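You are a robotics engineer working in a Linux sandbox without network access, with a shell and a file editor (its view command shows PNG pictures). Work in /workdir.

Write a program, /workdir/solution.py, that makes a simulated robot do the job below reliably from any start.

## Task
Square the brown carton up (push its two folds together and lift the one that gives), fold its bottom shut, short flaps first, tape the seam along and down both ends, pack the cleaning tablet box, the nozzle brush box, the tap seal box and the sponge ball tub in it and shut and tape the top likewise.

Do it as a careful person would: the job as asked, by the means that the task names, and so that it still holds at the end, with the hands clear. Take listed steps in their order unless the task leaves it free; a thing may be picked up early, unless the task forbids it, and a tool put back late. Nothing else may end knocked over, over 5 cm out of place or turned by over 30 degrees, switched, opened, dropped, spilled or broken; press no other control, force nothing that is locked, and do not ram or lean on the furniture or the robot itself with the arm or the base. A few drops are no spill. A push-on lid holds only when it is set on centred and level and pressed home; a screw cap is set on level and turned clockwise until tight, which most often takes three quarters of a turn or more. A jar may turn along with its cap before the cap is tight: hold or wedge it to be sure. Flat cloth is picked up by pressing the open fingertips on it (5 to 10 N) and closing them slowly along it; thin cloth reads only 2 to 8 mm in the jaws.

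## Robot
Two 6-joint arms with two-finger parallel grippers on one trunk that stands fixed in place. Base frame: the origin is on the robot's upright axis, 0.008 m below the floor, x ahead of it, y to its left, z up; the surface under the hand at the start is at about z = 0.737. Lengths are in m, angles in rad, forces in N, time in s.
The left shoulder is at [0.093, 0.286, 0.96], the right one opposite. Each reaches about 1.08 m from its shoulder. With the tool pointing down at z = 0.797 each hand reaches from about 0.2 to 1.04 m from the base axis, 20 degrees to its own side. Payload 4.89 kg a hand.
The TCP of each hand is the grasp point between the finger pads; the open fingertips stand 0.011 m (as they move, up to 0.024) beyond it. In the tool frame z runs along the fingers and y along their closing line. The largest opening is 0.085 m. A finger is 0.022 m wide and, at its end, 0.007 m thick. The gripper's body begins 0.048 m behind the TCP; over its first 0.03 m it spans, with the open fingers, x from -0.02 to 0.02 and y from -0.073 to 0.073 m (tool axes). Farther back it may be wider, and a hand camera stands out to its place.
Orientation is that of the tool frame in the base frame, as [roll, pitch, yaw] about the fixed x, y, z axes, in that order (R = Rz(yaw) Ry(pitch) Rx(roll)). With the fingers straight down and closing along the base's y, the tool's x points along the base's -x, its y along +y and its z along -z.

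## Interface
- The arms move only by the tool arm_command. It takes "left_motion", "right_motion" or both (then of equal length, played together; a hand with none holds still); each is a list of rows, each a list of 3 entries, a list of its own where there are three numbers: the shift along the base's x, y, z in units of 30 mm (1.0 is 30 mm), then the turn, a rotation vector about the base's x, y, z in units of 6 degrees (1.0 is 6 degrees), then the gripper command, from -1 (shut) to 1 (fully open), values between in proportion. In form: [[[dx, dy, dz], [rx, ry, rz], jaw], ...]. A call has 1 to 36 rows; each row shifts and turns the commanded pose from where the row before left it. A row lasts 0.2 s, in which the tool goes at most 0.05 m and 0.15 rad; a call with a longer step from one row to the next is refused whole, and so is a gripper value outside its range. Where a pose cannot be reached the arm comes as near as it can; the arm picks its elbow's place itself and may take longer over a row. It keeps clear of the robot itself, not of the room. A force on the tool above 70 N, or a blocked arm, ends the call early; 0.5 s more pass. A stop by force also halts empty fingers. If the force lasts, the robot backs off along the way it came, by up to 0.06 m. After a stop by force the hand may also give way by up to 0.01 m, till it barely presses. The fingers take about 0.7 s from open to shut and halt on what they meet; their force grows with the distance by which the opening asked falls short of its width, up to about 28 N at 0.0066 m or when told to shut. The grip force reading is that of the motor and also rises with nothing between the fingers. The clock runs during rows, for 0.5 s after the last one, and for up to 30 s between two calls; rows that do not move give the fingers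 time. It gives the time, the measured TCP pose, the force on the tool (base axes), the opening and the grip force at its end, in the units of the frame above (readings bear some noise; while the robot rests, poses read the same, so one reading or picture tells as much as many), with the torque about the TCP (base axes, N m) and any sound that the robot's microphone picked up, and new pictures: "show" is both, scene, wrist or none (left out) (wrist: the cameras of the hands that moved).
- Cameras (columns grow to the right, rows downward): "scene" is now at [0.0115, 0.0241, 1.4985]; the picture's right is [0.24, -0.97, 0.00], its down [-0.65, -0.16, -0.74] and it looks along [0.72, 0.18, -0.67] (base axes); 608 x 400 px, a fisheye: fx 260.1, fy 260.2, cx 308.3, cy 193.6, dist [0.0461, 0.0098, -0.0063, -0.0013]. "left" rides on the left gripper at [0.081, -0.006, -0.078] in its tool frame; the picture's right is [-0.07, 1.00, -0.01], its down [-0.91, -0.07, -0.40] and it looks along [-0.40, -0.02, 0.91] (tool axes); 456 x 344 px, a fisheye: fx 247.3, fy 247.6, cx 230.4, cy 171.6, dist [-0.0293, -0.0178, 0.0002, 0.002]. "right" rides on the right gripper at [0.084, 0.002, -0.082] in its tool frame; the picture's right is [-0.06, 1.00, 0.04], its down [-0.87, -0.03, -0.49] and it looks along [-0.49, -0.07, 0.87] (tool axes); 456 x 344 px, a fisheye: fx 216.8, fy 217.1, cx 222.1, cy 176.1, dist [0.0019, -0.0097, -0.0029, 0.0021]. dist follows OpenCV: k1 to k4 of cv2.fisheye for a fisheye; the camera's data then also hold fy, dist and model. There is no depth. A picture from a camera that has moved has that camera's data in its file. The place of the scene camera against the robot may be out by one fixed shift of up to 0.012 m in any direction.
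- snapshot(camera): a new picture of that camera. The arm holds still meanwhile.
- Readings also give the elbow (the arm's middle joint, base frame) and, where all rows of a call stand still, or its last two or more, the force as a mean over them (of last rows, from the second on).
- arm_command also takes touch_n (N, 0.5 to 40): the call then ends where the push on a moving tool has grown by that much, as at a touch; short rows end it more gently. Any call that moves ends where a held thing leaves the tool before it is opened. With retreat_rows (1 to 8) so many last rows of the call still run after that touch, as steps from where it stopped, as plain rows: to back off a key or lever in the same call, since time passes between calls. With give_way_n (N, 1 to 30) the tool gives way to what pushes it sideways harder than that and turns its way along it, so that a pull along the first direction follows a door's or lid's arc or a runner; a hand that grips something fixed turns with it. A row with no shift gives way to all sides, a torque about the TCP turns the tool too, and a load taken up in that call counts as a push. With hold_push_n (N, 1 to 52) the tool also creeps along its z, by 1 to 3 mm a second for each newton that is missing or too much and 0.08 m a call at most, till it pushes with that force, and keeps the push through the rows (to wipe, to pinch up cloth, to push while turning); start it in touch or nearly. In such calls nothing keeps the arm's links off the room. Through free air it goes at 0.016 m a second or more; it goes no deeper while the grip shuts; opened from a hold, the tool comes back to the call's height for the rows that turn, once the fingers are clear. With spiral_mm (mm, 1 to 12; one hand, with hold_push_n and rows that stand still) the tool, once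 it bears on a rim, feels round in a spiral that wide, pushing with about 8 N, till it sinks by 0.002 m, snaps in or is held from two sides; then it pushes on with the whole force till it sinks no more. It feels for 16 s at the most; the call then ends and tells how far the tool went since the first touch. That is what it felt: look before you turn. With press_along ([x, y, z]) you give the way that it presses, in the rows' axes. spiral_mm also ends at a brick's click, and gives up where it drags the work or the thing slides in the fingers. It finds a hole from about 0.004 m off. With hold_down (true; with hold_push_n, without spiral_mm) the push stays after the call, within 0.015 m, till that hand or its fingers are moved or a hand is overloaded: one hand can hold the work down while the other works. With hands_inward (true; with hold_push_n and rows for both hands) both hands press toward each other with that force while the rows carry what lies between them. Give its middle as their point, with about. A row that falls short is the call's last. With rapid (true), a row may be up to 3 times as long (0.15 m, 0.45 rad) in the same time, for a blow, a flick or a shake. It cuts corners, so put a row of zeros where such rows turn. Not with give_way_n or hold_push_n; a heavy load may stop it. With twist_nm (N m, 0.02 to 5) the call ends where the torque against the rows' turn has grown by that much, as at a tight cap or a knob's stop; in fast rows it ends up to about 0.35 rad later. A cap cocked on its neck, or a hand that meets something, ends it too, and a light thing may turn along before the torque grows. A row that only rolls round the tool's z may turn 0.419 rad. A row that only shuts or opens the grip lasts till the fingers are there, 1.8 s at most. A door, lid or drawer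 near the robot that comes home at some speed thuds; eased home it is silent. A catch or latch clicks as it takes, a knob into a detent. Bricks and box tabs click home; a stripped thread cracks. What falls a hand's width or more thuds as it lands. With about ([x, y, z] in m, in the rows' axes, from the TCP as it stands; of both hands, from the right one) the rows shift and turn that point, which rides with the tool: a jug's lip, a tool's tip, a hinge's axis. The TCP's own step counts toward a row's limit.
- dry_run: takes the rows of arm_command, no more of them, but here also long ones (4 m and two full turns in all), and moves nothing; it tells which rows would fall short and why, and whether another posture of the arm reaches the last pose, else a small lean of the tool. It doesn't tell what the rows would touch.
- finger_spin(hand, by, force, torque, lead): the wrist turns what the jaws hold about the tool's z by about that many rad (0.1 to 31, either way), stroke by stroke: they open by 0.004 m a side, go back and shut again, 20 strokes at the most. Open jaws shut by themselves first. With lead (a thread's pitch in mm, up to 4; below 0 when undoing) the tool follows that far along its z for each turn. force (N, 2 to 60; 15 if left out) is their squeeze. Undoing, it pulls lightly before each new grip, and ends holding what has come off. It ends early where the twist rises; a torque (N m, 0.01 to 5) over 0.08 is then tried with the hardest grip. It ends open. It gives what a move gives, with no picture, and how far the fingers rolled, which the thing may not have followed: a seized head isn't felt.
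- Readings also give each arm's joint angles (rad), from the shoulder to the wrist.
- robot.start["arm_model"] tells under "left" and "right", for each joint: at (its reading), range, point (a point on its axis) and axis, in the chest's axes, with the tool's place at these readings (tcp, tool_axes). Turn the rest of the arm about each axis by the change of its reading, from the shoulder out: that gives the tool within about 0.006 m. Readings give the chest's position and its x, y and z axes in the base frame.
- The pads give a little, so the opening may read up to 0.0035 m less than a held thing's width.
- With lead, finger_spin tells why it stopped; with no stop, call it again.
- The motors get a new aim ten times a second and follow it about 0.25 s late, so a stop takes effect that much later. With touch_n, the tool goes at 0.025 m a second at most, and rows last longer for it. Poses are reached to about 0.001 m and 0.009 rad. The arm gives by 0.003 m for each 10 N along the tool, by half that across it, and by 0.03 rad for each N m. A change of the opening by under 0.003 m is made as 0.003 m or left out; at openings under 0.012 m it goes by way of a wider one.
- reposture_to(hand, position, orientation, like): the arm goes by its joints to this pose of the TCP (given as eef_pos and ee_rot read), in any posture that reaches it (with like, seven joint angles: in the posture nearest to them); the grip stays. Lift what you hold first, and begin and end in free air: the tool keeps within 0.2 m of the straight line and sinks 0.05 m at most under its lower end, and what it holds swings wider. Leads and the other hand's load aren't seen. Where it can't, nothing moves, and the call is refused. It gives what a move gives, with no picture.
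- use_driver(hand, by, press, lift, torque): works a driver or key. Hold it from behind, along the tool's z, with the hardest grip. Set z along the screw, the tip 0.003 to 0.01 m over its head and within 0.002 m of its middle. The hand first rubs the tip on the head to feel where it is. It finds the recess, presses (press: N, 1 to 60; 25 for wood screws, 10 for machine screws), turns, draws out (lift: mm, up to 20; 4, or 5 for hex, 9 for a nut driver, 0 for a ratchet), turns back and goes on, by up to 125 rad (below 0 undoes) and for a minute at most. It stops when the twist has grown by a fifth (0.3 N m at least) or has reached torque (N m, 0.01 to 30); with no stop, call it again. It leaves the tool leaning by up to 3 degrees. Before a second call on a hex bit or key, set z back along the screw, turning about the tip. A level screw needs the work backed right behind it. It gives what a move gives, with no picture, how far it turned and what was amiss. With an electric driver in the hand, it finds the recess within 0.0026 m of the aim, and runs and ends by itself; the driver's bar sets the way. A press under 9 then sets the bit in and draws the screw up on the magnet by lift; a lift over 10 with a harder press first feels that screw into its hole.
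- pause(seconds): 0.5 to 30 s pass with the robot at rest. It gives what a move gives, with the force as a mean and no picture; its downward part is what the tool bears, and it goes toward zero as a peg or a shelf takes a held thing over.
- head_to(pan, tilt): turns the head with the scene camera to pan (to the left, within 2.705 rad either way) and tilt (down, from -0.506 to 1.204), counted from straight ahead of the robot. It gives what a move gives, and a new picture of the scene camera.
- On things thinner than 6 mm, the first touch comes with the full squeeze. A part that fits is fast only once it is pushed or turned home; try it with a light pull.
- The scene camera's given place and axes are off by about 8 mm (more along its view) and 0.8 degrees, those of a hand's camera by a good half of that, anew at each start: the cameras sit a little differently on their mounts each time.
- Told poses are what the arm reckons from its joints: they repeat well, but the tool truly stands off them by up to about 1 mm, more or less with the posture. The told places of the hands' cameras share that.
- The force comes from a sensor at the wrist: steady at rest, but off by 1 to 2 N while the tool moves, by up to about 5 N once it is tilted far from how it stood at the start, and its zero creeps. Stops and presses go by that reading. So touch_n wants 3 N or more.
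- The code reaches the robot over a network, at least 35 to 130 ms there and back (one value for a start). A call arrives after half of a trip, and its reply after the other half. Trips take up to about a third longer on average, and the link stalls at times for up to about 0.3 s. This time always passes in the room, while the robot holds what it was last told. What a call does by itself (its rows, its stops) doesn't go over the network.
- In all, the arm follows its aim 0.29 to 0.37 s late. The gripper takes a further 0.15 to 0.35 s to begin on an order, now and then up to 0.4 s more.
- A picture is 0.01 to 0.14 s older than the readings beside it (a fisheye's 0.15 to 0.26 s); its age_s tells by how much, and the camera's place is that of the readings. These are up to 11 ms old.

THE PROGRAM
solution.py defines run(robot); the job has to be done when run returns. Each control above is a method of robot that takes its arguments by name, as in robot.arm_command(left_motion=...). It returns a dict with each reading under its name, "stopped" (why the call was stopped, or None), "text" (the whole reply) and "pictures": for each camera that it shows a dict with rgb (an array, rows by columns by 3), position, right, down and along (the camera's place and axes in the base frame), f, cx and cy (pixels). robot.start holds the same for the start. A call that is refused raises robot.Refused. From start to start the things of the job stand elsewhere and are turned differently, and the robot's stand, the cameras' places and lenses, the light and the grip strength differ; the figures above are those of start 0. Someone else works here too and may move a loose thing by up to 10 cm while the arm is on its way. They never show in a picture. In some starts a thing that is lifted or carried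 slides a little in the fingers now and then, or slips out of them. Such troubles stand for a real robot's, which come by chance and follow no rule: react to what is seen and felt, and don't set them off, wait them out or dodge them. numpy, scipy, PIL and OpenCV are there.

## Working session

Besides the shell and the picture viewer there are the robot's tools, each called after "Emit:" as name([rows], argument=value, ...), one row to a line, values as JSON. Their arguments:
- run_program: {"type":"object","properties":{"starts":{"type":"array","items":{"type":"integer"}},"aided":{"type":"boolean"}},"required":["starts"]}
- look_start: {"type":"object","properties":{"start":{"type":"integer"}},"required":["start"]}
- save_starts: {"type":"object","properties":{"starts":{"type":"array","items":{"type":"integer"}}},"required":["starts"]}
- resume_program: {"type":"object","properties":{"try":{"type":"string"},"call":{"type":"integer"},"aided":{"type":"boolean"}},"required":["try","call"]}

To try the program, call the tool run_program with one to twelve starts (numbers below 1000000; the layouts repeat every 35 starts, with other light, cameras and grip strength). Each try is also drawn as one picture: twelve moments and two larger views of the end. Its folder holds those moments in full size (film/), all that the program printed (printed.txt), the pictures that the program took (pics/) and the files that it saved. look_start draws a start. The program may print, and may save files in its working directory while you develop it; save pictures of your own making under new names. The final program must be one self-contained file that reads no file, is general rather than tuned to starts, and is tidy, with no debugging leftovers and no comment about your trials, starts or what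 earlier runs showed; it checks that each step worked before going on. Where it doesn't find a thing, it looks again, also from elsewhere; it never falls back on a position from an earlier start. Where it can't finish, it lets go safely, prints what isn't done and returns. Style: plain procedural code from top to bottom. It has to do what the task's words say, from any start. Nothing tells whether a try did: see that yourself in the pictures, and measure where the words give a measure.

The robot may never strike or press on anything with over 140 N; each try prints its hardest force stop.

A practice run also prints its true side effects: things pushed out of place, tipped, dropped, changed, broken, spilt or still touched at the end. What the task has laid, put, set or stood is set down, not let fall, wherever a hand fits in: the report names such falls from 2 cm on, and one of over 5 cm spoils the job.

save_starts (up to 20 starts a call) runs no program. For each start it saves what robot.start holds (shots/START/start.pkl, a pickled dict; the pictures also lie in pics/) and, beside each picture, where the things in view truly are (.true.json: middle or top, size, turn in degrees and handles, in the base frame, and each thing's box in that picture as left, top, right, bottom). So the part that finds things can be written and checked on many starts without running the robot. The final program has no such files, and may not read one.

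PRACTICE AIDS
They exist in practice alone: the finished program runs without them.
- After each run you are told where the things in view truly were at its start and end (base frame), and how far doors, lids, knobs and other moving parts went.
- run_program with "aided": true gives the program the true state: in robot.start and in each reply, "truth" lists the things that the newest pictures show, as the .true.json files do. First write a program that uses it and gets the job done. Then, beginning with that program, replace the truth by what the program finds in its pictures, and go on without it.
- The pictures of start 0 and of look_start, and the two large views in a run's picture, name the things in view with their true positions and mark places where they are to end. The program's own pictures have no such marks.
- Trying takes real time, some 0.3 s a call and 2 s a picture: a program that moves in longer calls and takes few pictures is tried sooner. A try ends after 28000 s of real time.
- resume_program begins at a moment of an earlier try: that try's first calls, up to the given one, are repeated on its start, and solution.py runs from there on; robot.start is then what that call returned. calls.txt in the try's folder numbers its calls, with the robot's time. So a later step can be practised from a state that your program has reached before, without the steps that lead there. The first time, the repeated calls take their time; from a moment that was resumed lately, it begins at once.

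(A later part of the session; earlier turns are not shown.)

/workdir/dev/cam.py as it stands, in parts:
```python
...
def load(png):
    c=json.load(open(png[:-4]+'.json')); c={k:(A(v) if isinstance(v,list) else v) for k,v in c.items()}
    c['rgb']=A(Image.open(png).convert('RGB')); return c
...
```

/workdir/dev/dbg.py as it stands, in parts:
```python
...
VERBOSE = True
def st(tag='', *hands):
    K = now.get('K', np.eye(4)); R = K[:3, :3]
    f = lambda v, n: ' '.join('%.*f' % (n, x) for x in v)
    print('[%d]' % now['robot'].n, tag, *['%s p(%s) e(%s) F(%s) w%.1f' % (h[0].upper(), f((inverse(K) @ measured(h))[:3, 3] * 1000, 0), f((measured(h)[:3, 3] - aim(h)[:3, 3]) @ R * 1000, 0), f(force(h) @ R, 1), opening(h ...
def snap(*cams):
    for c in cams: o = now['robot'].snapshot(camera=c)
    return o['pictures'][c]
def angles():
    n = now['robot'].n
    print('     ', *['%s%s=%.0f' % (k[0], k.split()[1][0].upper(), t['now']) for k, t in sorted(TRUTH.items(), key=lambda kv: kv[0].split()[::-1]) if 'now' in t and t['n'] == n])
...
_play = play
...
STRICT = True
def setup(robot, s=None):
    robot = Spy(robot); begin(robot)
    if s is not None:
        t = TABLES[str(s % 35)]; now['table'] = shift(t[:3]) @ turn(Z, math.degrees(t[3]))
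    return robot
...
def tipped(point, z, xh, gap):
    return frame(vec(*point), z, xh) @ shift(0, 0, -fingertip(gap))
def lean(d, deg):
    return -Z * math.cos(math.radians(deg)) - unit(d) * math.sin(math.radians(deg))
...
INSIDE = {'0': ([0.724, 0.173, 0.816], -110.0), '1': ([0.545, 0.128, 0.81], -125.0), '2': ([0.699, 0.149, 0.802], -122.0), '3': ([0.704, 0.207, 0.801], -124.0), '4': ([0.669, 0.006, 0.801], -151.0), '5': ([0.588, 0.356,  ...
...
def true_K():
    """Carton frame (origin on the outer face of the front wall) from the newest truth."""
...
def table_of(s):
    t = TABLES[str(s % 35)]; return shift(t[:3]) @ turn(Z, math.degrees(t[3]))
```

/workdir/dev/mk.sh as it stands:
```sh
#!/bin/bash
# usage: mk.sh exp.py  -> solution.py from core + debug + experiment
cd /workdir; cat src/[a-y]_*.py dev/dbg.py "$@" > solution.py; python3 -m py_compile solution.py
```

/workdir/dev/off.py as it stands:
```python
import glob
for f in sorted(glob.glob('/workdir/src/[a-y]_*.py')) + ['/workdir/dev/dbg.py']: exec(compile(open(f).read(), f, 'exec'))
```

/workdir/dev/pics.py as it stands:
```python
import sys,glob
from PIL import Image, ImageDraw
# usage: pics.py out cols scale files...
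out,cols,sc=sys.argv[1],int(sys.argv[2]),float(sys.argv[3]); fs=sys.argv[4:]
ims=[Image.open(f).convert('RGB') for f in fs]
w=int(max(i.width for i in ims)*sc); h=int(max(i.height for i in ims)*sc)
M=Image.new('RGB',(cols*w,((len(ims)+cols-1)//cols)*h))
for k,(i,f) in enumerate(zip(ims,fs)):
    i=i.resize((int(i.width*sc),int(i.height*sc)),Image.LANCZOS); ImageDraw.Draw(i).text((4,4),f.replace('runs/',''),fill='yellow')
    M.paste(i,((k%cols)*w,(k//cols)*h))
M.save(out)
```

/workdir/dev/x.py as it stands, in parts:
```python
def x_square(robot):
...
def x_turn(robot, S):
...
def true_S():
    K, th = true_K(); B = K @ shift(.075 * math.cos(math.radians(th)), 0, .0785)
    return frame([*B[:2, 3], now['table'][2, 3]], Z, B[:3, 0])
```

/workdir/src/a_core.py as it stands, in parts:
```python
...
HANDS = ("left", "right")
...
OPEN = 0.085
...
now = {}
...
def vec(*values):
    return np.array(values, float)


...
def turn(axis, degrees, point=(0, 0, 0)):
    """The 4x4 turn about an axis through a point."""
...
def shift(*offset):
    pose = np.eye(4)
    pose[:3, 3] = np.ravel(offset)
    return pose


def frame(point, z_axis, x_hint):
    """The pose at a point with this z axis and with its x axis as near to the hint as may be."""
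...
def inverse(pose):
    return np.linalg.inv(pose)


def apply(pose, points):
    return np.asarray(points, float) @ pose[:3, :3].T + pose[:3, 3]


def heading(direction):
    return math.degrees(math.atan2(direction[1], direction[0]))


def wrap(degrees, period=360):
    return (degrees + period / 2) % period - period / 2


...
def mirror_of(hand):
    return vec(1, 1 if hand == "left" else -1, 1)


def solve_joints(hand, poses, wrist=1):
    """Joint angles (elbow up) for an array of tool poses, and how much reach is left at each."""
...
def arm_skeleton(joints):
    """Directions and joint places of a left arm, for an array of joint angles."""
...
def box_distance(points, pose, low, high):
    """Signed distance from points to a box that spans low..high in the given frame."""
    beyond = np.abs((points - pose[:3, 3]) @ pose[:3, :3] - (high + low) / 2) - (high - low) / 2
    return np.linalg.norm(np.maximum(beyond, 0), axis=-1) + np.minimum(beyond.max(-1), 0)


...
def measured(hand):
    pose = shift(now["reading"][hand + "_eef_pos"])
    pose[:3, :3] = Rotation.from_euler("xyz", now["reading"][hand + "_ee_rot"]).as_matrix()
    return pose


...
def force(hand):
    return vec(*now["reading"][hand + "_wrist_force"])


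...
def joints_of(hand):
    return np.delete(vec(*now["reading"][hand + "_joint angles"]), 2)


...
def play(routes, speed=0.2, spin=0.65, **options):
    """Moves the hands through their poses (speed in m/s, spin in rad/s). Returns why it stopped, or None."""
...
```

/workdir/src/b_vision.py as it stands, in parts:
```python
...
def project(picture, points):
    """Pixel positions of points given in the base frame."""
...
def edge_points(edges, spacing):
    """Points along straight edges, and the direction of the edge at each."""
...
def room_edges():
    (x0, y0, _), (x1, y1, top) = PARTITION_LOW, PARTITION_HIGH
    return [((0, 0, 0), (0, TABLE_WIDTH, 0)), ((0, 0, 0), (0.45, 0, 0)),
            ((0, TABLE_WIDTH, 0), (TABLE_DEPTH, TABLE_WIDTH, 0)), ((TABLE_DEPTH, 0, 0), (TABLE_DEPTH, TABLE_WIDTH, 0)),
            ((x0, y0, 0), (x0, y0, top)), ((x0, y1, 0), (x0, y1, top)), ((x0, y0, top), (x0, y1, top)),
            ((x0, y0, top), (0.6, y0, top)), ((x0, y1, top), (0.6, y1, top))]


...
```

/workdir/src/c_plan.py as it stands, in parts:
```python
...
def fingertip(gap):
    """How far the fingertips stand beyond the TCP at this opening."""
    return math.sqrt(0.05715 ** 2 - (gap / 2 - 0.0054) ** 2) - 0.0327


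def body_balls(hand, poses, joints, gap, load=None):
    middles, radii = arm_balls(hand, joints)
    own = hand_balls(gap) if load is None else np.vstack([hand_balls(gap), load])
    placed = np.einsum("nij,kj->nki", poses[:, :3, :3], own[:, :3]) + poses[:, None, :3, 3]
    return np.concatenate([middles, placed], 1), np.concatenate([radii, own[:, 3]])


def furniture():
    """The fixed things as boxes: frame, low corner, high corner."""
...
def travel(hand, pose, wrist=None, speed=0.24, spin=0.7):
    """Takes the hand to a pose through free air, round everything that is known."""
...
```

Emit:
resume_program(try="021_start14", call=13, aided=true)

```text
start 14: the program crashed; ended at 94 s after 7 calls; force stops 0; side effects: parcel right is still touched; parcel left is still touched; parcel left bottom is still touched; parcel right bottom is still touched; picture: runs/023_start14/film.png
truly, at the start (base frame, m): cleaning tablet box middle [0.859, 0.186, 0.756], turned 164.0 degrees; brown carton inside top [0.676, 0.048, 0.818], turned -142.0 degrees; nozzle brush box middle [0.987, 0.055, 0.753], turned 105.0 degrees; tap seal box middle [0.96, 0.221, 0.753], turned 127.0 degrees; sponge ball tub middle [1.029, 0.15, 0.758], turned 45.0 degrees; brown carton back wall middle [0.586, -0.08, 0.75], turned to 178.0 degrees (shut 90.0, open 0.0); brown carton back top flap middle [0.64, -0.15, 0.75], turned to 0.0 degrees (shut 90.0, open 0.0); brown carton back bottom flap middle [0.531, -0.01, 0.75], turned to 0.0 degrees (shut 90.0, open 0.0); brown carton left bottom flap middle [0.679, 0.101, 0.748], turned to 0.0 degrees (shut 90.0, open 0.0); brown carton front bottom flap middle [0.649, 0.082, 0.741], turned to 0.0 degrees (shut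 90.0, open 0.0); red tape gun middle [0.501, -0.317, 0.769], turned -1.0 degrees; brown carton left wall middle [0.731, 0.034, 0.748], turned to 2.0 degrees (shut 90.0, open 0.0); brown carton front top flap middle [0.758, -0.058, 0.741], turned to 0.0 degrees (shut 90.0, open 0.0); brown carton left top flap middle [0.784, -0.033, 0.748], turned to 0.0 degrees (shut 90.0, open 0.0)
truly, at the end (base frame, m): brown carton middle [0.581, -0.016, 0.851], turned -83.0 degrees; cleaning tablet box middle [0.859, 0.186, 0.756], turned 164.0 degrees; brown carton inside top [0.615, -0.012, 0.933], turned -83.0 degrees; nozzle brush box middle [0.987, 0.055, 0.753], turned 105.0 degrees; tap seal box middle [0.96, 0.221, 0.753], turned 127.0 degrees; sponge ball tub middle [1.029, 0.15, 0.758], turned 45.0 degrees; brown carton left wall middle [0.629, 0.102, 0.897], turned to 89.7 degrees (shut 90.0, open 0.0); brown carton right wall middle [0.655, -0.12, 0.898], turned to 89.7 degrees (shut 90.0, open 0.0); brown carton right bottom flap middle [0.604, -0.123, 0.966], turned to 4.6 degrees (shut 90.0, open 0.0); brown carton left bottom flap middle [0.578, 0.093, 0.965], turned to 3.7 degrees (shut 90.0, open 0.0); brown carton left top flap middle [0.68, 0.108, 0.83], turned to 0.0 degrees (shut 90.0, open 0.0); brown carton right top flap middle [0.706, -0.115, 0.83], turned to 0.0 degrees (shut 90.0, open 0.0); brown carton back wall middle [0.703, -0.002, 0.944], turned to 90.3 degrees (shut 90.0, open 0.0); brown carton back bottom flap middle [0.649, -0.008, 1.015], turned to 0.0 degrees (shut 90.0, open 0.0); brown carton front bottom flap middle [0.528, -0.022, 0.922], turned to 0.4 degrees (shut 90.0, open 0.0); brown carton back top flap middle [0.756, 0.004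, 0.874], turned to 0.0 degrees (shut 90.0, open 0.0)
truly, parts that move: brown carton back wall turns from 90 (shut) to 0 (open) degrees: 178 at the start, 45 to 178 on the way, 90.3 at the end; brown carton back top flap turns from 90 (shut) to 0 (open) degrees: 0 at the start, 0 to 0 on the way, 0 at the end; brown carton back bottom flap turns from 90 (shut) to 0 (open) degrees: 0 at the start, 0 to 0 on the way, 0 at the end; brown carton left bottom flap turns from 90 (shut) to 0 (open) degrees: 0 at the start, 0 to 4.5 on the way, 3.7 at the end; brown carton front bottom flap turns from 90 (shut) to 0 (open) degrees: 0 at the start, 0 to 0.4 on the way, 0.4 at the end; brown carton left wall turns from 90 (shut) to 0 (open) degrees: 2 at the start, 2 to 135 on the way, 89.7 at the end; brown carton front top flap turns from 90 (shut) to 0 (open) degrees: 0 at the start, 0 to 0.1 on the way, 0.1 at the end; brown carton left top flap turns from 90 (shut) to 0 (open) degrees: 0 at the start, 0 to 0 on the way, 0 at the end
[5] squeeze L p(737 54 819) e(3 4 -1) F(11.4 7.6 -0.3) w85.3 R p(536 -103 819) e(-2 -1 -1) F(-9.6 -13.2 0.8) w85.6
  [6] STOP stopped in row 22 (right hand): the arm was blocked (hand on something outside); the commanded pose is now the measured one
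  [6] ['the right forearm leant on something, up to 32 N']
Traceback (most recent call last):
  File "solution.py", line 616, in run
    S = shift(apply(now['table'], [.12, .43, 0])) @ turn(Z, -75); x_turn(robot, S); S = true_S()
                                                                  ~~~~~~^^^^^^^^^^
  File "solution.py", line 607, in x_turn
    both([way(u) for u in np.linspace(0, 1, 9)], -.004, speed=.1, spin=.4); st('turned'); snap('scene'); angles(); print((inverse(S) @ true_K()[0] @ shift(0, 0, .0785))[:3])
    ~~~~^^^^^^^^^^^^^^^^^^^^^^^^^^^^^^^^^^^^^^^^^^^^^^^^^^^^^^^^^^^^^^^^^^
  File "solution.py", line 600, in <lambda>
    both = lambda Bs, out, **k: play(dict(left=[G(b, -1, out) for b in Bs], right=[G(b, 1, out) for b in Bs]), **k)
                                ~~~~^^^^^^^^^^^^^^^^^^^^^^^^^^^^^^^^^^^^^^^^^^^^^^^^^^^^^^^^^^^^^^^^^^^^^^^^^^^^^^^
  File "solution.py", line 510, in play
    if why and 'touch_n' not in kw and STRICT: snap('scene'); raise RuntimeError('stop')
                                                              ^^^^^^^^^^^^^^^^^^^^^^^^^^
RuntimeError: stop
```

```bash
cd /workdir && cat > dev/t2.py <<'EOF'
exec(open('/workdir/dev/off.py').read())
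now['table'] = table_of(14)
lw, rw, bw = vec(0.629, 0.102, 0.897), vec(0.655, -0.12, 0.898), vec(0.703, -0.002, 0.944)
B = frame((lw + rw) / 2, bw - (lw + rw) / 2, rw - lw)
def G(B, sg, out, ph=70, tau=22):
    tau, ph = math.radians(tau), math.radians(ph)
    z = -(sg * X * math.sin(tau) + vec(0, -math.sin(ph), math.cos(ph)) * math.cos(tau))
    return B @ tipped([sg * (.1135 + out), 0, 0], z, sg * X, OPEN) @ shift(.011, 0, 0)
P = G(B, 1, 0)[None]; q, _ = solve_joints('right', P); m, r = body_balls('right', P, q, OPEN)
d = box_distance(m[0], *furniture()[0]) - r; print(q, d.round(3)); print(apply(inverse(now['table']), m[0][[8, 10, 15, 21, 22, 26, 30]]))
EOF
python3 dev/t2.py; python3 dev/pics.py dev/v.png 1 2 $(ls runs/023_start14/pics/*scene.png | tail -1)
```

```text
[[ 0.0963  0.4043  1.8981  2.5949  1.1836 -1.5885]] [0.376 0.359 0.342 0.325 0.309 0.292 0.276 0.259 0.155 0.189 0.223 0.18  0.16  0.14  0.12  0.099 0.079 0.06  0.046 0.041 0.046 0.059 0.03  0.061 0.097 0.135 0.174 0.171 0.181 0.197 0.218 0.206 0.224
 0.242 0.26  0.278 0.341 0.391 0.33  0.383 0.307 0.371 0.288 0.355 0.298 0.365 0.292 0.254 0.274]
[[ 0.0652 -0.1439  0.6109]
 [-0.0031 -0.078   0.6109]
 [ 0.1376 -0.0516  0.5062]
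 [ 0.2591  0.0744  0.3491]
 [ 0.2843  0.0501  0.3491]
 [ 0.1676  0.1625  0.3491]
 [ 0.2341  0.2315  0.3779]]
```

View /workdir/dev/v.png

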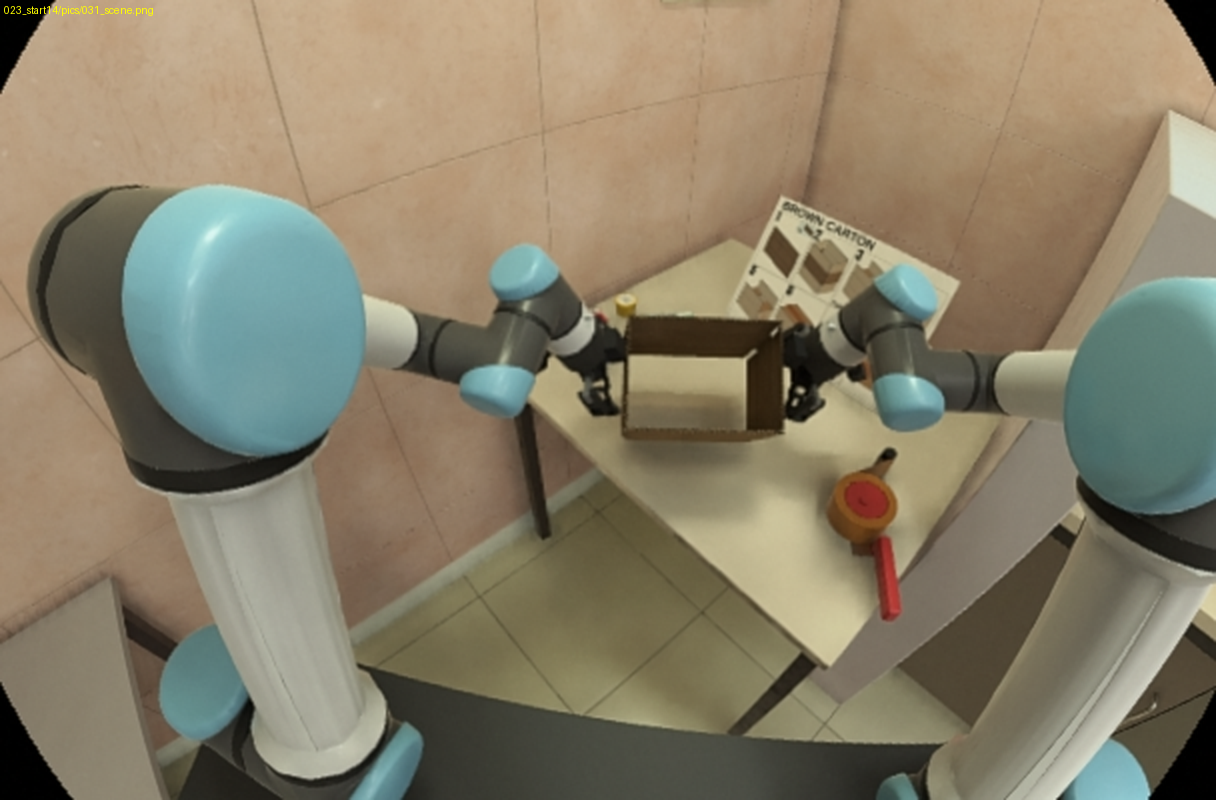

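```bash
cd /workdir && cat > dev/t2.py <<'EOF'
exec(open('/workdir/dev/off.py').read())
import sys; sys.path.insert(0, '/workdir/dev'); import cam
ims = []
for s in (14, 10, 18, 22):
    c = cam.load(f'/workdir/shots/{s}/pics/000_scene.png'); T = table_of(s); im = cv2.resize(c['rgb'], None, fx=2, fy=2, interpolation=cv2.INTER_CUBIC)
    fl = 0.008 - T[2, 3]
    E = room_edges() + [((.28, -.14, 0), (.28, -.14, fl)), ((.28, -.025, 0), (.28, -.025, fl)), ((.28, -.14, fl), (.28, -.025, fl))]
    p, _ = edge_points(E, .03)
    for u in project(c, apply(T, p)): cv2.circle(im, tuple(np.int32(u * 2 + .5).tolist()), 1, (0, 0, 255), -1)
    ims.append(im[60:720, 560:1216])
cv2.imwrite('/workdir/dev/v.png', np.vstack([np.hstack(ims[:2]), np.hstack(ims[2:])])[..., ::-1])
EOF
python3 dev/t2.py
```

```text
(no output)
```

View /workdir/dev/v.png

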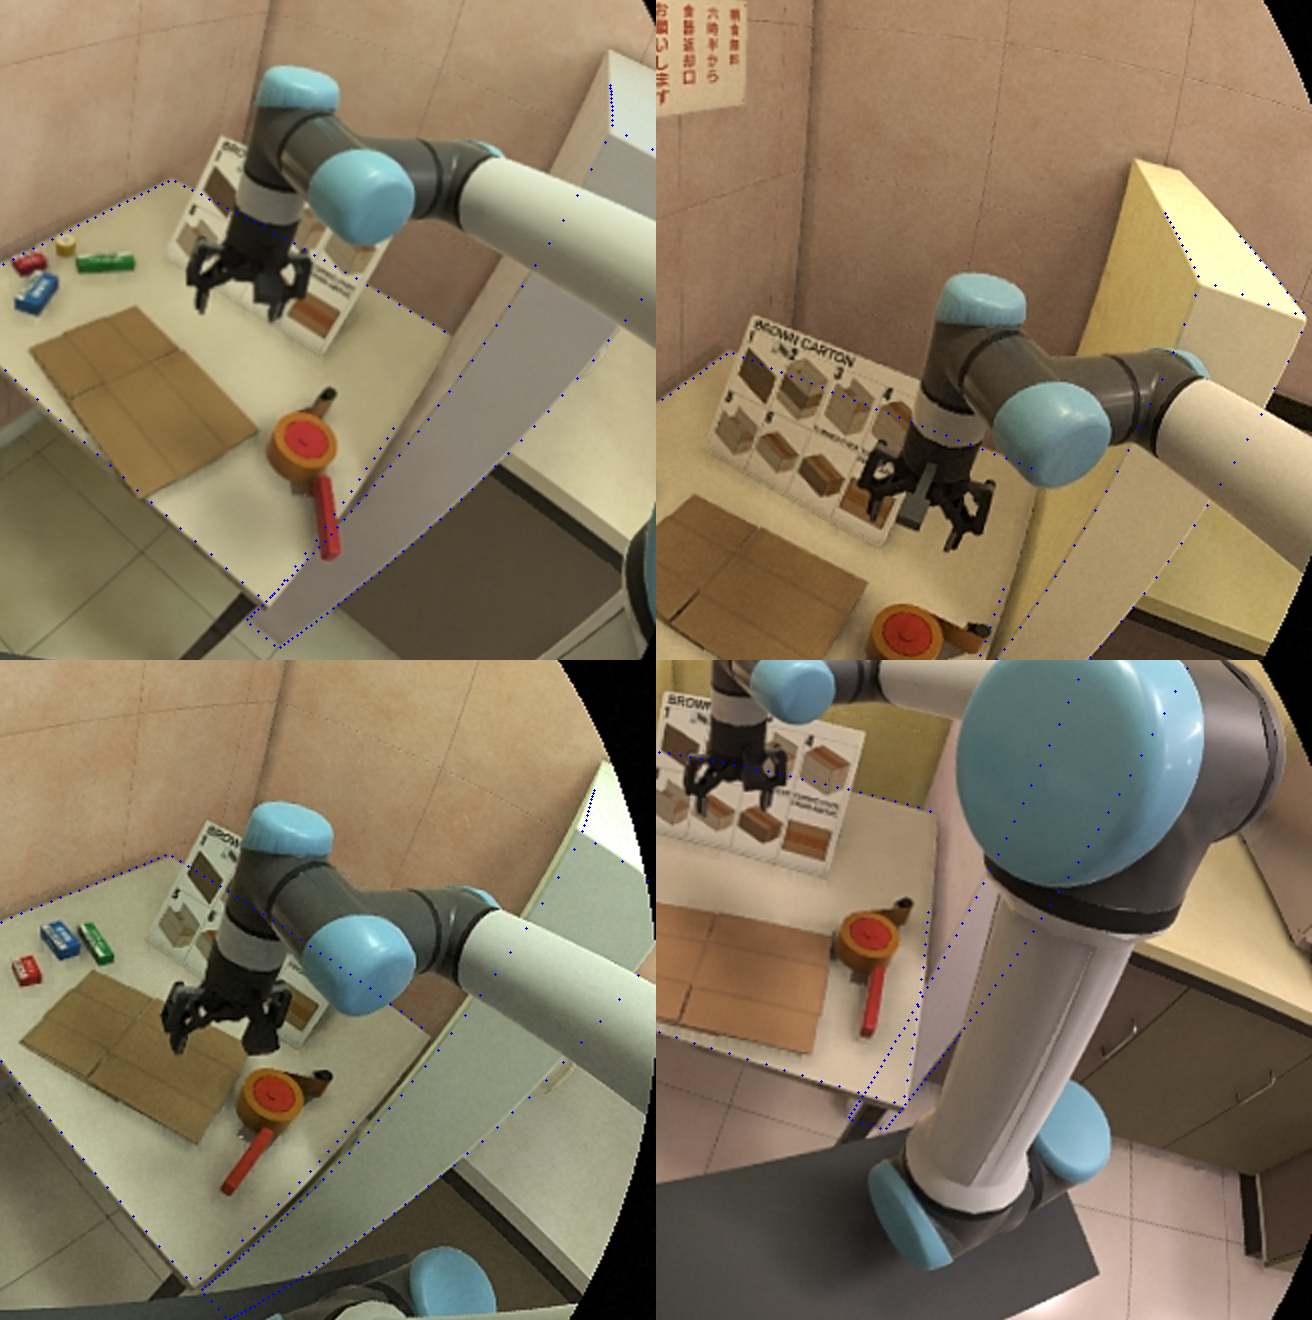

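```bash
cd /workdir && cat > dev/e1.py <<'EOF'
def run(robot):
    global STRICT, VERBOSE; STRICT = False; VERBOSE = False
    s = 10
    robot = setup(robot, s); T = now['K'] = now['table']; Ti = inverse(T)
    now['things']['c'] = (T, vec(0.02, 0.02, 0), vec(.8, .84, .06)); now['things']['l'] = (T, vec(.42, 0.1, 0), vec(.8, .74, .28))
    now['gap'].update(left=0, right=0)
    def touch(h, name, p, z, d, xh):
        d = vec(*d); P = T @ tipped(p, z, xh, 0)
        try:
            travel(h, T @ shift(-.04 * d) @ Ti @ P)
            why = _play({h: [T @ shift(.04 * d) @ Ti @ P]}, speed=.012, touch_n=3)
            print(name, apply(Ti @ measured(h), [0, 0, fingertip(0)]), (force(h) @ T[:3, :3]).round(1), (why or '')[:30]); _play({h: [T @ shift(-.04 * d) @ Ti @ P]})
        except RuntimeError as e: print(name, e)
    touch('right', 'part front', (.28, -.08, .2), X, X, Z)
    touch('right', 'table front', (0, .05, -.012), X, X, Z)
    touch('right', 'table right', (.08, 0, -.012), Y, Y, Z)
    touch('right', 'table front b', (0, .45, -.010), vec(.5, 0, -.866), X, -X)
    touch('right', 'table front a', (0, .05, -.010), vec(.5, 0, -.866), X, -X)
    for r, z in ((.55, .15), (.62, .15), (.68, .15), (.75, .15), (.82, .15), (.89, .1)):
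        foot = vec(.06, -.42, 0); e = apply(T, [.28, -.025, 0]); a = heading(e - foot)
        P = lambda da: turn(Z, a + da + math.degrees(math.asin(.134 / r)), foot) @ frame(foot + vec(r, 0, T[2, 3] + z + .0), -Z, -X)
        try: travel('right', P(13))
        except RuntimeError as e: print(r, e); continue
        for da in np.arange(11, 0, -.4):
            _play(dict(right=[P(da)]), speed=.05)
            if 'leant' in now['reading']['text'] or now['reading']['stopped']: break
        inward, link, tool, elbow, wrist, knuckle, centre = [v[0] * mirror_of('right') for v in arm_skeleton(joints_of('right')[None])]
        ah = np.cross(inward, Z)
        print(r, round(da, 1), 'edge off %.3f along %.3f' % ((e - wrist) @ inward, (e - wrist) @ ah), apply(Ti, wrist), apply(Ti, elbow), [l for l in now['reading']['text'].split('\n') if 'leant' in l])
        _play(dict(right=[P(14)]))
    travel('right', T @ frame(vec(-.0, -.05, .25), -Z, -X))
    touch('left', 'part side', (.31, -.025, .2), -Y, -Y, Z)
    touch('left', 'wall', (.25, .865, .2), Y, Y, Z)
    touch('left', 'table left', (.2, .84, -.010), vec(0, 0, -1), -Y, -Y) if 0 else 0
EOF
dev/mk.sh dev/x.py dev/e1.py
```

```text
(no output)
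```

Emit:
run_program(starts=[10], aided=true)

```text
start 10: the program ran to its end; ended at 194 s after 147 calls; force stops 0; side effects: none; picture: runs/024_start10/film.png
truly, at the start (base frame, m): brown carton middle [0.481, 0.391, 0.74], turned -93.0 degrees; cleaning tablet box middle [0.36, 0.56, 0.756], turned -95.0 degrees; brown carton inside top [0.436, 0.393, 0.817], turned -93.0 degrees; nozzle brush box middle [0.559, 0.633, 0.752], turned -84.0 degrees; tap seal box middle [0.471, 0.6, 0.752], turned 17.0 degrees; sponge ball tub middle [0.469, 0.69, 0.758], turned 38.0 degrees; red tape gun middle [0.469, 0.046, 0.768], turned -31.0 degrees; brown carton left bottom flap middle [0.397, 0.43, 0.747], turned to 0.0 degrees (shut 90.0, open 0.0); brown carton left wall middle [0.482, 0.426, 0.747], turned to 2.0 degrees (shut 90.0, open 0.0); brown carton front bottom flap middle [0.392, 0.395, 0.74], turned to 0.0 degrees (shut 90.0, open 0.0); brown carton left top flap middle [0.567, 0.422, 0.747], turned to 0.0 degrees (shut 90.0, open 0.0); brown carton back wall middle [0.474, 0.241, 0.749], turned to 178.0 degrees (shut 90.0, open 0.0); brown carton back bottom flap middle [0.385, 0.245, 0.749], turned to 0.0 degrees (shut 90.0, open 0.0); brown carton back top flap middle [0.562, 0.237, 0.749], turned to 0.0 degrees (shut 90.0, open 0.0); brown carton front top flap middle [0.569, 0.387, 0.74], turned to 0.0 degrees (shut 90.0, open 0.0)
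truly, at the end (base frame, m): brown carton middle [0.481, 0.391, 0.74], turned -93.0 degrees; cleaning tablet box middle [0.36, 0.56, 0.756], turned -95.0 degrees; brown carton inside top [0.436, 0.393, 0.817], turned -93.0 degrees; nozzle brush box middle [0.559, 0.633, 0.752], turned -84.0 degrees; tap seal box middle [0.471, 0.6, 0.752], turned 17.0 degrees; sponge ball tub middle [0.469, 0.69, 0.758], turned 38.0 degrees; brown carton left bottom flap middle [0.397, 0.43, 0.747], turned to 0.0 degrees (shut 90.0, open 0.0); brown carton left wall middle [0.482, 0.426, 0.747], turned to 2.0 degrees (shut 90.0, open 0.0); brown carton front bottom flap middle [0.392, 0.395, 0.74], turned to 0.0 degrees (shut 90.0, open 0.0); brown carton left top flap middle [0.567, 0.422, 0.747], turned to 0.0 degrees (shut 90.0, open 0.0); red tape gun middle [0.469, 0.046, 0.768], turned -31.0 degrees; brown carton front top flap middle [0.569, 0.387, 0.74], turned to 0.0 degrees (shut 90.0, open 0.0); brown carton back bottom flap middle [0.385, 0.245, 0.749], turned to 0.0 degrees (shut 90.0, open 0.0); brown carton back wall middle [0.474, 0.241, 0.749], turned to 178.0 degrees (shut 90.0, open 0.0); brown carton right bottom flap middle [0.387, 0.21, 0.743], turned to -0.0 degrees (shut 90.0, open 0.0); brown carton back top flap middle [0.562, 0.237, 0.749], turned to 0.0 degrees (shut 90.0, open 0.0)
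truly, parts that move: brown carton left bottom flap turns from 90 (shut) to 0 (open) degrees: 0 at the start, 0 to 0 on the way, 0 at the end; brown carton left wall turns from 90 (shut) to 0 (open) degrees: 2 at the start, 2 to 2 on the way, 2 at the end; brown carton front bottom flap turns from 90 (shut) to 0 (open) degrees: 0 at the start, 0 to 0 on the way, 0 at the end; brown carton left top flap turns from 90 (shut) to 0 (open) degrees: 0 at the start, 0 to 0 on the way, 0 at the end; brown carton back wall turns from 90 (shut) to 0 (open) degrees: 178 at the start, 178 to 178 on the way, 178 at the end; brown carton back bottom flap turns from 90 (shut) to 0 (open) degrees: 0 at the start, 0 to 0 on the way, 0 at the end; brown carton back top flap turns from 90 (shut) to 0 (open) degrees: 0 at the start, 0 to 0 on the way, 0 at the end; brown carton front top flap turns from 90 (shut) to 0 (open) degrees: 0 at the start, 0 to 0 on the way, 0 at the end
part front the right hand cannot reach where it has to go
table front the right hand cannot reach where it has to go
table right [ 0.0796 -0.0124 -0.0118] [-1.7  0.   0.2] stopped in row 14 (right hand)
table front b the right hand has no free way to where it has to go
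  [5] model: ['right body -0.034']
table front a the right hand was held up: out of reach
  [7] model: ['right body -0.007']
0.55 0.2 edge off -0.002 along 0.157 [ 0.1486 -0.1116  0.3926] [-0.1101 -0.2878  0.6287] []
0.62 0.2 edge off -0.002 along 0.086 [ 0.2074 -0.0715  0.3931] [-0.0637 -0.2562  0.6077] []
0.68 4.6 edge off -0.050 along 0.022 [ 0.2316 -0.0002  0.3923] [-0.0354 -0.2153  0.5824] ['the right forearm leant on something, up to 27 N']
0.75 6.2 edge off -0.064 along -0.051 [0.2775 0.0565 0.3925] [ 0.0014 -0.177   0.5438] ['the right forearm leant on something, up to 4 N']
0.82 3.4 edge off -0.035 along -0.119 [0.3534 0.0752 0.3923] [ 0.0518 -0.1556  0.4897] ['the right forearm leant on something, up to 14 N']
0.89 3.0 edge off -0.032 along -0.190 [0.4123 0.1154 0.3427] [ 0.1019 -0.1197  0.3878] ['the right forearm leant on something, up to 17 N']
part side the left hand cannot reach where it has to go
wall the left hand cannot reach where it has to go
```

```bash
cd /workdir
cat > dev/e1.py <<'EOF'
def run(robot):
    s = 22
    robot = setup(robot, s); x_square(robot)
    S = shift(apply(now['table'], [.14, .38, 0])) @ turn(Z, -75); x_turn(robot, S); S = true_S()
    now['gap'].update(left=0, right=0)
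    def F(sg, a, r=.058, off=0):
        a = math.radians(a)
        return S @ tipped([sg * (.11 - r * math.sin(a) + (.0035 + off) * math.cos(a)), 0, .1725 + r * math.cos(a) + (.0035 + off) * math.sin(a) + .004], lean(sg * X, 12), sg * X, 0) @ shift(.011, 0, 0)
    travel('left', F(-1, 0, off=.03)); travel('right', F(1, 0, off=.03)); snap('left', 'right', 'scene')
    def fold(*A):
        play(dict(left=[F(-1, a) for a in A], right=[F(1, a) for a in A]), speed=.06); snap('scene'); st(A[-1]); angles()
    fold(0, 15, 30, 45); fold(60, 75, 90); snap('left', 'right'); fold(75, 60, 45, 30); fold(45, 60, 75, 90, 105); 
    if abs(force('left')[2]) < 15: fold(120)
    if abs(force('left')[2]) < 15: fold(130)
    fold(105, 90, 75, 60, 45, 30); snap('left', 'right')
EOF
sed -i 's/ph=70, tau=22/ph=55, tau=25/' dev/x.py; dev/mk.sh dev/x.py dev/e1.py
```

```text
(no output)
```

Emit:
run_program(starts=[22], aided=true)

```text
start 22: the program crashed; ended at 78 s after 14 calls; force stops 0; side effects: none; picture: runs/025_start22/film.png
truly, at the start (base frame, m): brown carton middle [0.558, -0.098, 0.73], turned -117.0 degrees; cleaning tablet box middle [0.842, 0.036, 0.745], turned 64.0 degrees; brown carton inside top [0.518, -0.078, 0.807], turned -117.0 degrees; nozzle brush box middle [0.618, 0.096, 0.742], turned 154.0 degrees; tap seal box middle [0.765, 0.122, 0.742], turned 70.0 degrees; sponge ball tub middle [0.654, 0.258, 0.745], turned -111.0 degrees; brown carton back top flap middle [0.569, -0.272, 0.739], turned to 0.0 degrees (shut 90.0, open 0.0); brown carton front top flap middle [0.637, -0.138, 0.73], turned to 0.0 degrees (shut 90.0, open 0.0); brown carton left top flap middle [0.65, -0.105, 0.737], turned to 0.0 degrees (shut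 90.0, open 0.0); brown carton back wall middle [0.49, -0.232, 0.739], turned to 178.0 degrees (shut 90.0, open 0.0); brown carton left wall middle [0.574, -0.067, 0.737], turned to 2.0 degrees (shut 90.0, open 0.0); brown carton back bottom flap middle [0.411, -0.192, 0.739], turned to 0.0 degrees (shut 90.0, open 0.0); brown carton front bottom flap middle [0.479, -0.058, 0.73], turned to 0.0 degrees (shut 90.0, open 0.0); brown carton left bottom flap middle [0.498, -0.028, 0.737], turned to 0.0 degrees (shut 90.0, open 0.0); carton leaflet middle [0.908, -0.309, 0.861], turned -123.0 degrees; red tape gun middle [0.48, -0.425, 0.757], turned -30.0 degrees
truly, at the end (base frame, m): brown carton middle [0.533, -0.15, 0.73], turned -117.0 degrees; cleaning tablet box middle [0.842, 0.036, 0.745], turned 64.0 degrees; brown carton inside top [0.493, -0.129, 0.807], turned -117.0 degrees; nozzle brush box middle [0.618, 0.096, 0.742], turned 154.0 degrees; tap seal box middle [0.765, 0.122, 0.742], turned 70.0 degrees; sponge ball tub middle [0.654, 0.258, 0.745], turned -111.0 degrees; brown carton left wall middle [0.549, -0.118, 0.737], turned to 2.0 degrees (shut 90.0, open 0.0); brown carton left bottom flap middle [0.473, -0.08, 0.737], turned to 0.0 degrees (shut 90.0, open 0.0); brown carton left top flap middle [0.625, -0.157, 0.737], turned to 0.0 degrees (shut 90.0, open 0.0); brown carton front bottom flap middle [0.454, -0.109, 0.73], turned to 0.0 degrees (shut 90.0, open 0.0); brown carton front top flap middle [0.612, -0.19, 0.73], turned to 0.0 degrees (shut 90.0, open 0.0); brown carton back wall middle [0.465, -0.283, 0.739], turned to 178.0 degrees (shut 90.0, open 0.0); brown carton back bottom flap middle [0.386, -0.243, 0.739], turned to 0.0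 degrees (shut 90.0, open 0.0); brown carton back top flap middle [0.544, -0.324, 0.739], turned to 0.4 degrees (shut 90.0, open 0.0); red tape gun middle [0.449, -0.49, 0.757], turned -24.0 degrees; carton leaflet middle [0.908, -0.309, 0.861], turned -123.0 degrees
truly, parts that move: brown carton back top flap turns from 90 (shut) to 0 (open) degrees: 0 at the start, 0 to 0.4 on the way, 0.4 at the end; brown carton front top flap turns from 90 (shut) to 0 (open) degrees: 0 at the start, 0 to 0 on the way, 0 at the end; brown carton left top flap turns from 90 (shut) to 0 (open) degrees: 0 at the start, 0 to 0 on the way, 0 at the end; brown carton back wall turns from 90 (shut) to 0 (open) degrees: 178 at the start, 178 to 178 on the way, 178 at the end; brown carton left wall turns from 90 (shut) to 0 (open) degrees: 2 at the start, 2 to 2 on the way, 2 at the end; brown carton back bottom flap turns from 90 (shut) to 0 (open) degrees: 0 at the start, 0 to 0 on the way, 0 at the end; brown carton front bottom flap turns from 90 (shut) to 0 (open) degrees: 0 at the start, 0 to 0 on the way, 0 at the end; brown carton left bottom flap turns from 90 (shut) to 0 (open) degrees: 0 at the start, 0 to 0 on the way, 0 at the end
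[9] 135 R p(65 -0 112) e(1 -0 0) F(-0.0 -0.1 1.0) w85.1
      bB=0 fB=0 lB=0 bT=0 fT=0 lT=0 bW=178 lW=2
Traceback (most recent call last):
  File "solution.py", line 616, in run
    S = shift(apply(now['table'], [.14, .38, 0])) @ turn(Z, -75); x_turn(robot, S); S = true_S()
                                                                  ~~~~~~^^^^^^^^^^
  File "solution.py", line 599, in x_turn
    travel('left', G(B, -1, .03)); travel('right', G(B, 1, .03))
                                   ~~~~~~^^^^^^^^^^^^^^^^^^^^^^^
  File "solution.py", line 451, in travel
    raise RuntimeError(f"the {hand} hand cannot reach where it has to go")
RuntimeError: the right hand cannot reach where it has to go
```

```bash
cd /workdir && cat > dev/e_open.py <<'EOF'
def which(robot):
    t = next(t for t in robot.start['truth'] if 'inside' in t['name'])
    return min(range(35), key=lambda s: np.linalg.norm(vec(*INSIDE[str(s)][0][:2]) - t['top'][:2]) + abs(wrap(INSIDE[str(s)][1] - t['yaw'])) / 500)
def run(robot):
    global VERBOSE; VERBOSE = False
    robot = setup(robot, which(robot)); K, th = true_K(); now['K'] = K
    now['things']['c'] = (now['table'], vec(0, 0, 0), vec(.8, .84, .02))
    def R(ln, lam, push, up, h):
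        return K @ shift(.26 - push, 0, h + up + .022 * max(0, math.sin(math.radians(ln)))) @ turn(Y, ln) @ turn(X, lam) @ tipped([.011, .025 * (lam > 0), 0], -Z, -X, .05)
    def L(ln, push=0, up=0):
        return K @ tipped([-.11 + push, 0, .0005 + up + .022 * max(0, math.sin(math.radians(ln)))], lean(-X, ln), -X, 0.05) @ shift(0.011, 0, 0)
    now['gap'].update(left=.05, right=.05)
    travel('left', L(2, -.012, .06)); travel('right', R(0, 0, -.012, .07, 0))
    for ll, rl, lam, h in [(0, 0, 0, .002), (0, 0, 14, .003), (0, 0, 14, .001), (4, 0, 0, .002), (4, 4, 0, .002), (4, -4, 0, .002), (8, 0, 0, .002), (-4, 0, 0, .002), (0, 8, 0, .002), (0, -8, 0, .002), (4, 2, 14, .002), (4, 2, 0, .006)]:
        K, th = true_K(); K = frame([*K[:2, 3], now['table'][2, 3]], Z, K[:3, 0]); now['K'] = K
        play(dict(left=[L(ll, -.006)], right=[R(rl, lam, -.006, 0, h)]), speed=.1)
        play(dict(left=[L(ll, .003)], right=[R(rl, lam, .003, 0, h)]), speed=.03)
        out = '%d %d %d %.3f:' % (ll, rl, lam, h)
        for p in (.003, .006, .01, .014, .018):
            play(dict(left=[L(ll, p)], right=[R(rl, lam, p, .006, h)]), speed=.03); k, th = true_K()
            out += ' | %.0fN %.1f' % (force('right') @ K[:3, 0], th)
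        print(out, 'leans %.1f %.1f' % tuple(sg * math.degrees(measured(h)[:3, 2] @ K[:3, 0]) for h, sg in (('left', 1), ('right', -1))), 'tips %.1f %.1f' % tuple(1000 * apply(inverse(K) @ measured(h), [0, 0, fingertip(.05)])[2] for h in HANDS), 'A %.1f B %.1f' % tuple(1000 * apply(inverse(K) @ k, [[-.11, 0, 0], [.11, 0, 0]])[:, 2]))
        play(dict(left=[L(ll, .002), L(ll, .002), L(ll, -.006)], right=[R(rl, lam, .002, .006, h), R(rl, lam, .002, 0, h), R(rl, lam, -.006, 0, h)]), speed=.05)
EOF
dev/mk.sh dev/e_open.py
```

```text
(no output)
```

Emit:
run_program(starts=[22], aided=true)

```text
start 22: the program ran to its end; ended at 115 s after 98 calls; force stops 0; side effects: the hand isn't clear of parcel; picture: runs/026_start22/film.png
truly, at the start (base frame, m): brown carton middle [0.558, -0.098, 0.73], turned -117.0 degrees; cleaning tablet box middle [0.842, 0.036, 0.745], turned 64.0 degrees; brown carton inside top [0.518, -0.078, 0.807], turned -117.0 degrees; nozzle brush box middle [0.618, 0.096, 0.742], turned 154.0 degrees; tap seal box middle [0.765, 0.122, 0.742], turned 70.0 degrees; sponge ball tub middle [0.654, 0.258, 0.745], turned -111.0 degrees; brown carton back top flap middle [0.569, -0.272, 0.739], turned to 0.0 degrees (shut 90.0, open 0.0); brown carton front top flap middle [0.637, -0.138, 0.73], turned to 0.0 degrees (shut 90.0, open 0.0); brown carton left top flap middle [0.65, -0.105, 0.737], turned to 0.0 degrees (shut 90.0, open 0.0); brown carton back wall middle [0.49, -0.232, 0.739], turned to 178.0 degrees (shut 90.0, open 0.0); brown carton left wall middle [0.574, -0.067, 0.737], turned to 2.0 degrees (shut 90.0, open 0.0); brown carton back bottom flap middle [0.411, -0.192, 0.739], turned to 0.0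 degrees (shut 90.0, open 0.0); brown carton front bottom flap middle [0.479, -0.058, 0.73], turned to 0.0 degrees (shut 90.0, open 0.0); brown carton left bottom flap middle [0.498, -0.028, 0.737], turned to 0.0 degrees (shut 90.0, open 0.0); carton leaflet middle [0.908, -0.309, 0.861], turned -123.0 degrees; red tape gun middle [0.48, -0.425, 0.757], turned -30.0 degrees
truly, at the end (base frame, m): brown carton middle [0.559, -0.101, 0.73], turned -117.0 degrees; cleaning tablet box middle [0.842, 0.036, 0.745], turned 64.0 degrees; brown carton inside top [0.519, -0.08, 0.807], turned -117.0 degrees; nozzle brush box middle [0.618, 0.096, 0.742], turned 154.0 degrees; tap seal box middle [0.765, 0.122, 0.742], turned 70.0 degrees; sponge ball tub middle [0.654, 0.258, 0.745], turned -111.0 degrees; brown carton left wall middle [0.575, -0.07, 0.737], turned to 2.0 degrees (shut 90.0, open 0.0); red tape gun middle [0.48, -0.425, 0.757], turned -30.0 degrees; brown carton left top flap middle [0.651, -0.109, 0.737], turned to 0.0 degrees (shut 90.0, open 0.0); brown carton left bottom flap middle [0.5, -0.031, 0.737], turned to 0.0 degrees (shut 90.0, open 0.0); brown carton back wall middle [0.49, -0.234, 0.739], turned to 178.0 degrees (shut 90.0, open 0.0); brown carton back bottom flap middle [0.411, -0.193, 0.739], turned to 0.0 degrees (shut 90.0, open 0.0); brown carton front top flap middle [0.638, -0.142, 0.73], turned to 0.1 degrees (shut 90.0, open 0.0); brown carton back top flap middle [0.569, -0.275, 0.739], turned to 0.0 degrees (shut 90.0, open 0.0); brown carton front bottom flap middle [0.48, -0.06, 0.73], turned to 0.0 degrees (shut 90.0, open 0.0); carton leaflet middle [0.908, -0.309, 0.861], turned -123.0 degrees
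truly, parts that move: brown carton back top flap turns from 90 (shut) to 0 (open) degrees: 0 at the start, 0 to 0 on the way, 0 at the end; brown carton front top flap turns from 90 (shut) to 0 (open) degrees: 0 at the start, 0 to 0.1 on the way, 0.1 at the end; brown carton left top flap turns from 90 (shut) to 0 (open) degrees: 0 at the start, 0 to 0 on the way, 0 at the end; brown carton back wall turns from 90 (shut) to 0 (open) degrees: 178 at the start, 175.8 to 178 on the way, 178 at the end; brown carton left wall turns from 90 (shut) to 0 (open) degrees: 2 at the start, 2 to 4.2 on the way, 2 at the end; brown carton back bottom flap turns from 90 (shut) to 0 (open) degrees: 0 at the start, 0 to 0 on the way, 0 at the end; brown carton front bottom flap turns from 90 (shut) to 0 (open) degrees: 0 at the start, 0 to 0 on the way, 0 at the end; brown carton left bottom flap turns from 90 (shut) to 0 (open) degrees: 0 at the start, 0 to 0 on the way, 0 at the end
0 0 0 0.002: | 10N 2.0 | 19N 2.0 | 31N 3.7 | 42N 3.8 | 54N 3.7 leans -2.8 -2.6 tips 1.5 7.2 A 0.7 B 0.8
  [11] model: ['right lim 0.013']
  [12] model: ['right lim 0.015']
0 0 14 0.003: | 8N 2.0 | 19N 2.0 | 30N 3.9 | 42N 3.9 | 53N 3.9 leans -2.7 -2.7 tips 1.7 14.1 A 0.5 B 0.5
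  [18] model: ['right lim 0.013']
  [19] model: ['right lim 0.013']
  [20] model: ['right lim 0.015']
0 0 14 0.001: | 10N 2.0 | 19N 3.5 | 30N 3.5 | 42N 3.5 | 53N 3.4 leans -2.8 -2.5 tips 1.4 11.6 A 0.2 B 0.6
  [26] model: ['right lim 0.013']
4 0 0 0.002: | 11N 2.0 | 20N 2.0 | 31N 4.2 | 43N 4.0 | 54N 3.9 leans 1.1 -2.5 tips 1.9 7.0 A 0.4 B 0.5
4 4 0 0.002: | 12N 2.0 | 20N 2.0 | 31N 2.0 | 42N 4.0 | 55N 3.8 leans 1.1 1.2 tips 2.4 7.9 A 0.5 B 0.7
4 -4 0 0.002: | 12N 2.0 | 21N 4.0 | 32N 4.1 | 45N 3.8 | 56N 3.7 leans 1.0 -6.5 tips 2.2 7.0 A 0.7 B 0.8
8 0 0 0.002: | 13N 2.0 | 20N 2.0 | 32N 3.8 | 44N 3.5 | 56N 3.5 leans 5.1 -2.8 tips 3.1 6.3 A 0.8 B 0.6
-4 0 0 0.002: | 14N 2.0 | 24N 2.0 | 36N 3.8 | 46N 3.9 | 58N 3.9 leans -6.9 -2.8 tips 2.1 7.2 A 0.4 B 0.5
0 8 0 0.002: | 13N 2.0 | 22N 2.0 | 34N 3.7 | 47N 3.9 | 58N 3.7 leans -2.9 5.0 tips 1.1 8.4 A 0.8 B 0.2
0 -8 0 0.002: | 16N 2.0 | 24N 3.7 | 37N 3.7 | 49N 3.5 | 61N 3.5 leans -3.1 -10.7 tips 1.3 8.3 A 0.9 B 0.6
  [83] model: ['right lim 0.012']
  [84] model: ['right lim 0.013']
  [85] model: ['right lim 0.013']
  [86] model: ['right lim 0.014']
  [87] model: ['right lim 0.015']
4 2 14 0.002: | 13N 2.0 | 22N 2.0 | 34N 4.0 | 44N 3.8 | 57N 3.8 leans 1.0 -1.0 tips 2.0 13.3 A 0.5 B 0.7
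  [90] model: ['right lim 0.012']
  [91] model: ['right lim 0.014']
4 2 0 0.006: | 13N 4.0 | 24N 3.9 | 35N 3.8 | 46N 3.8 | 59N 3.5 leans 0.9 -1.2 tips 2.2 10.8 A 0.2 B 0.4
```

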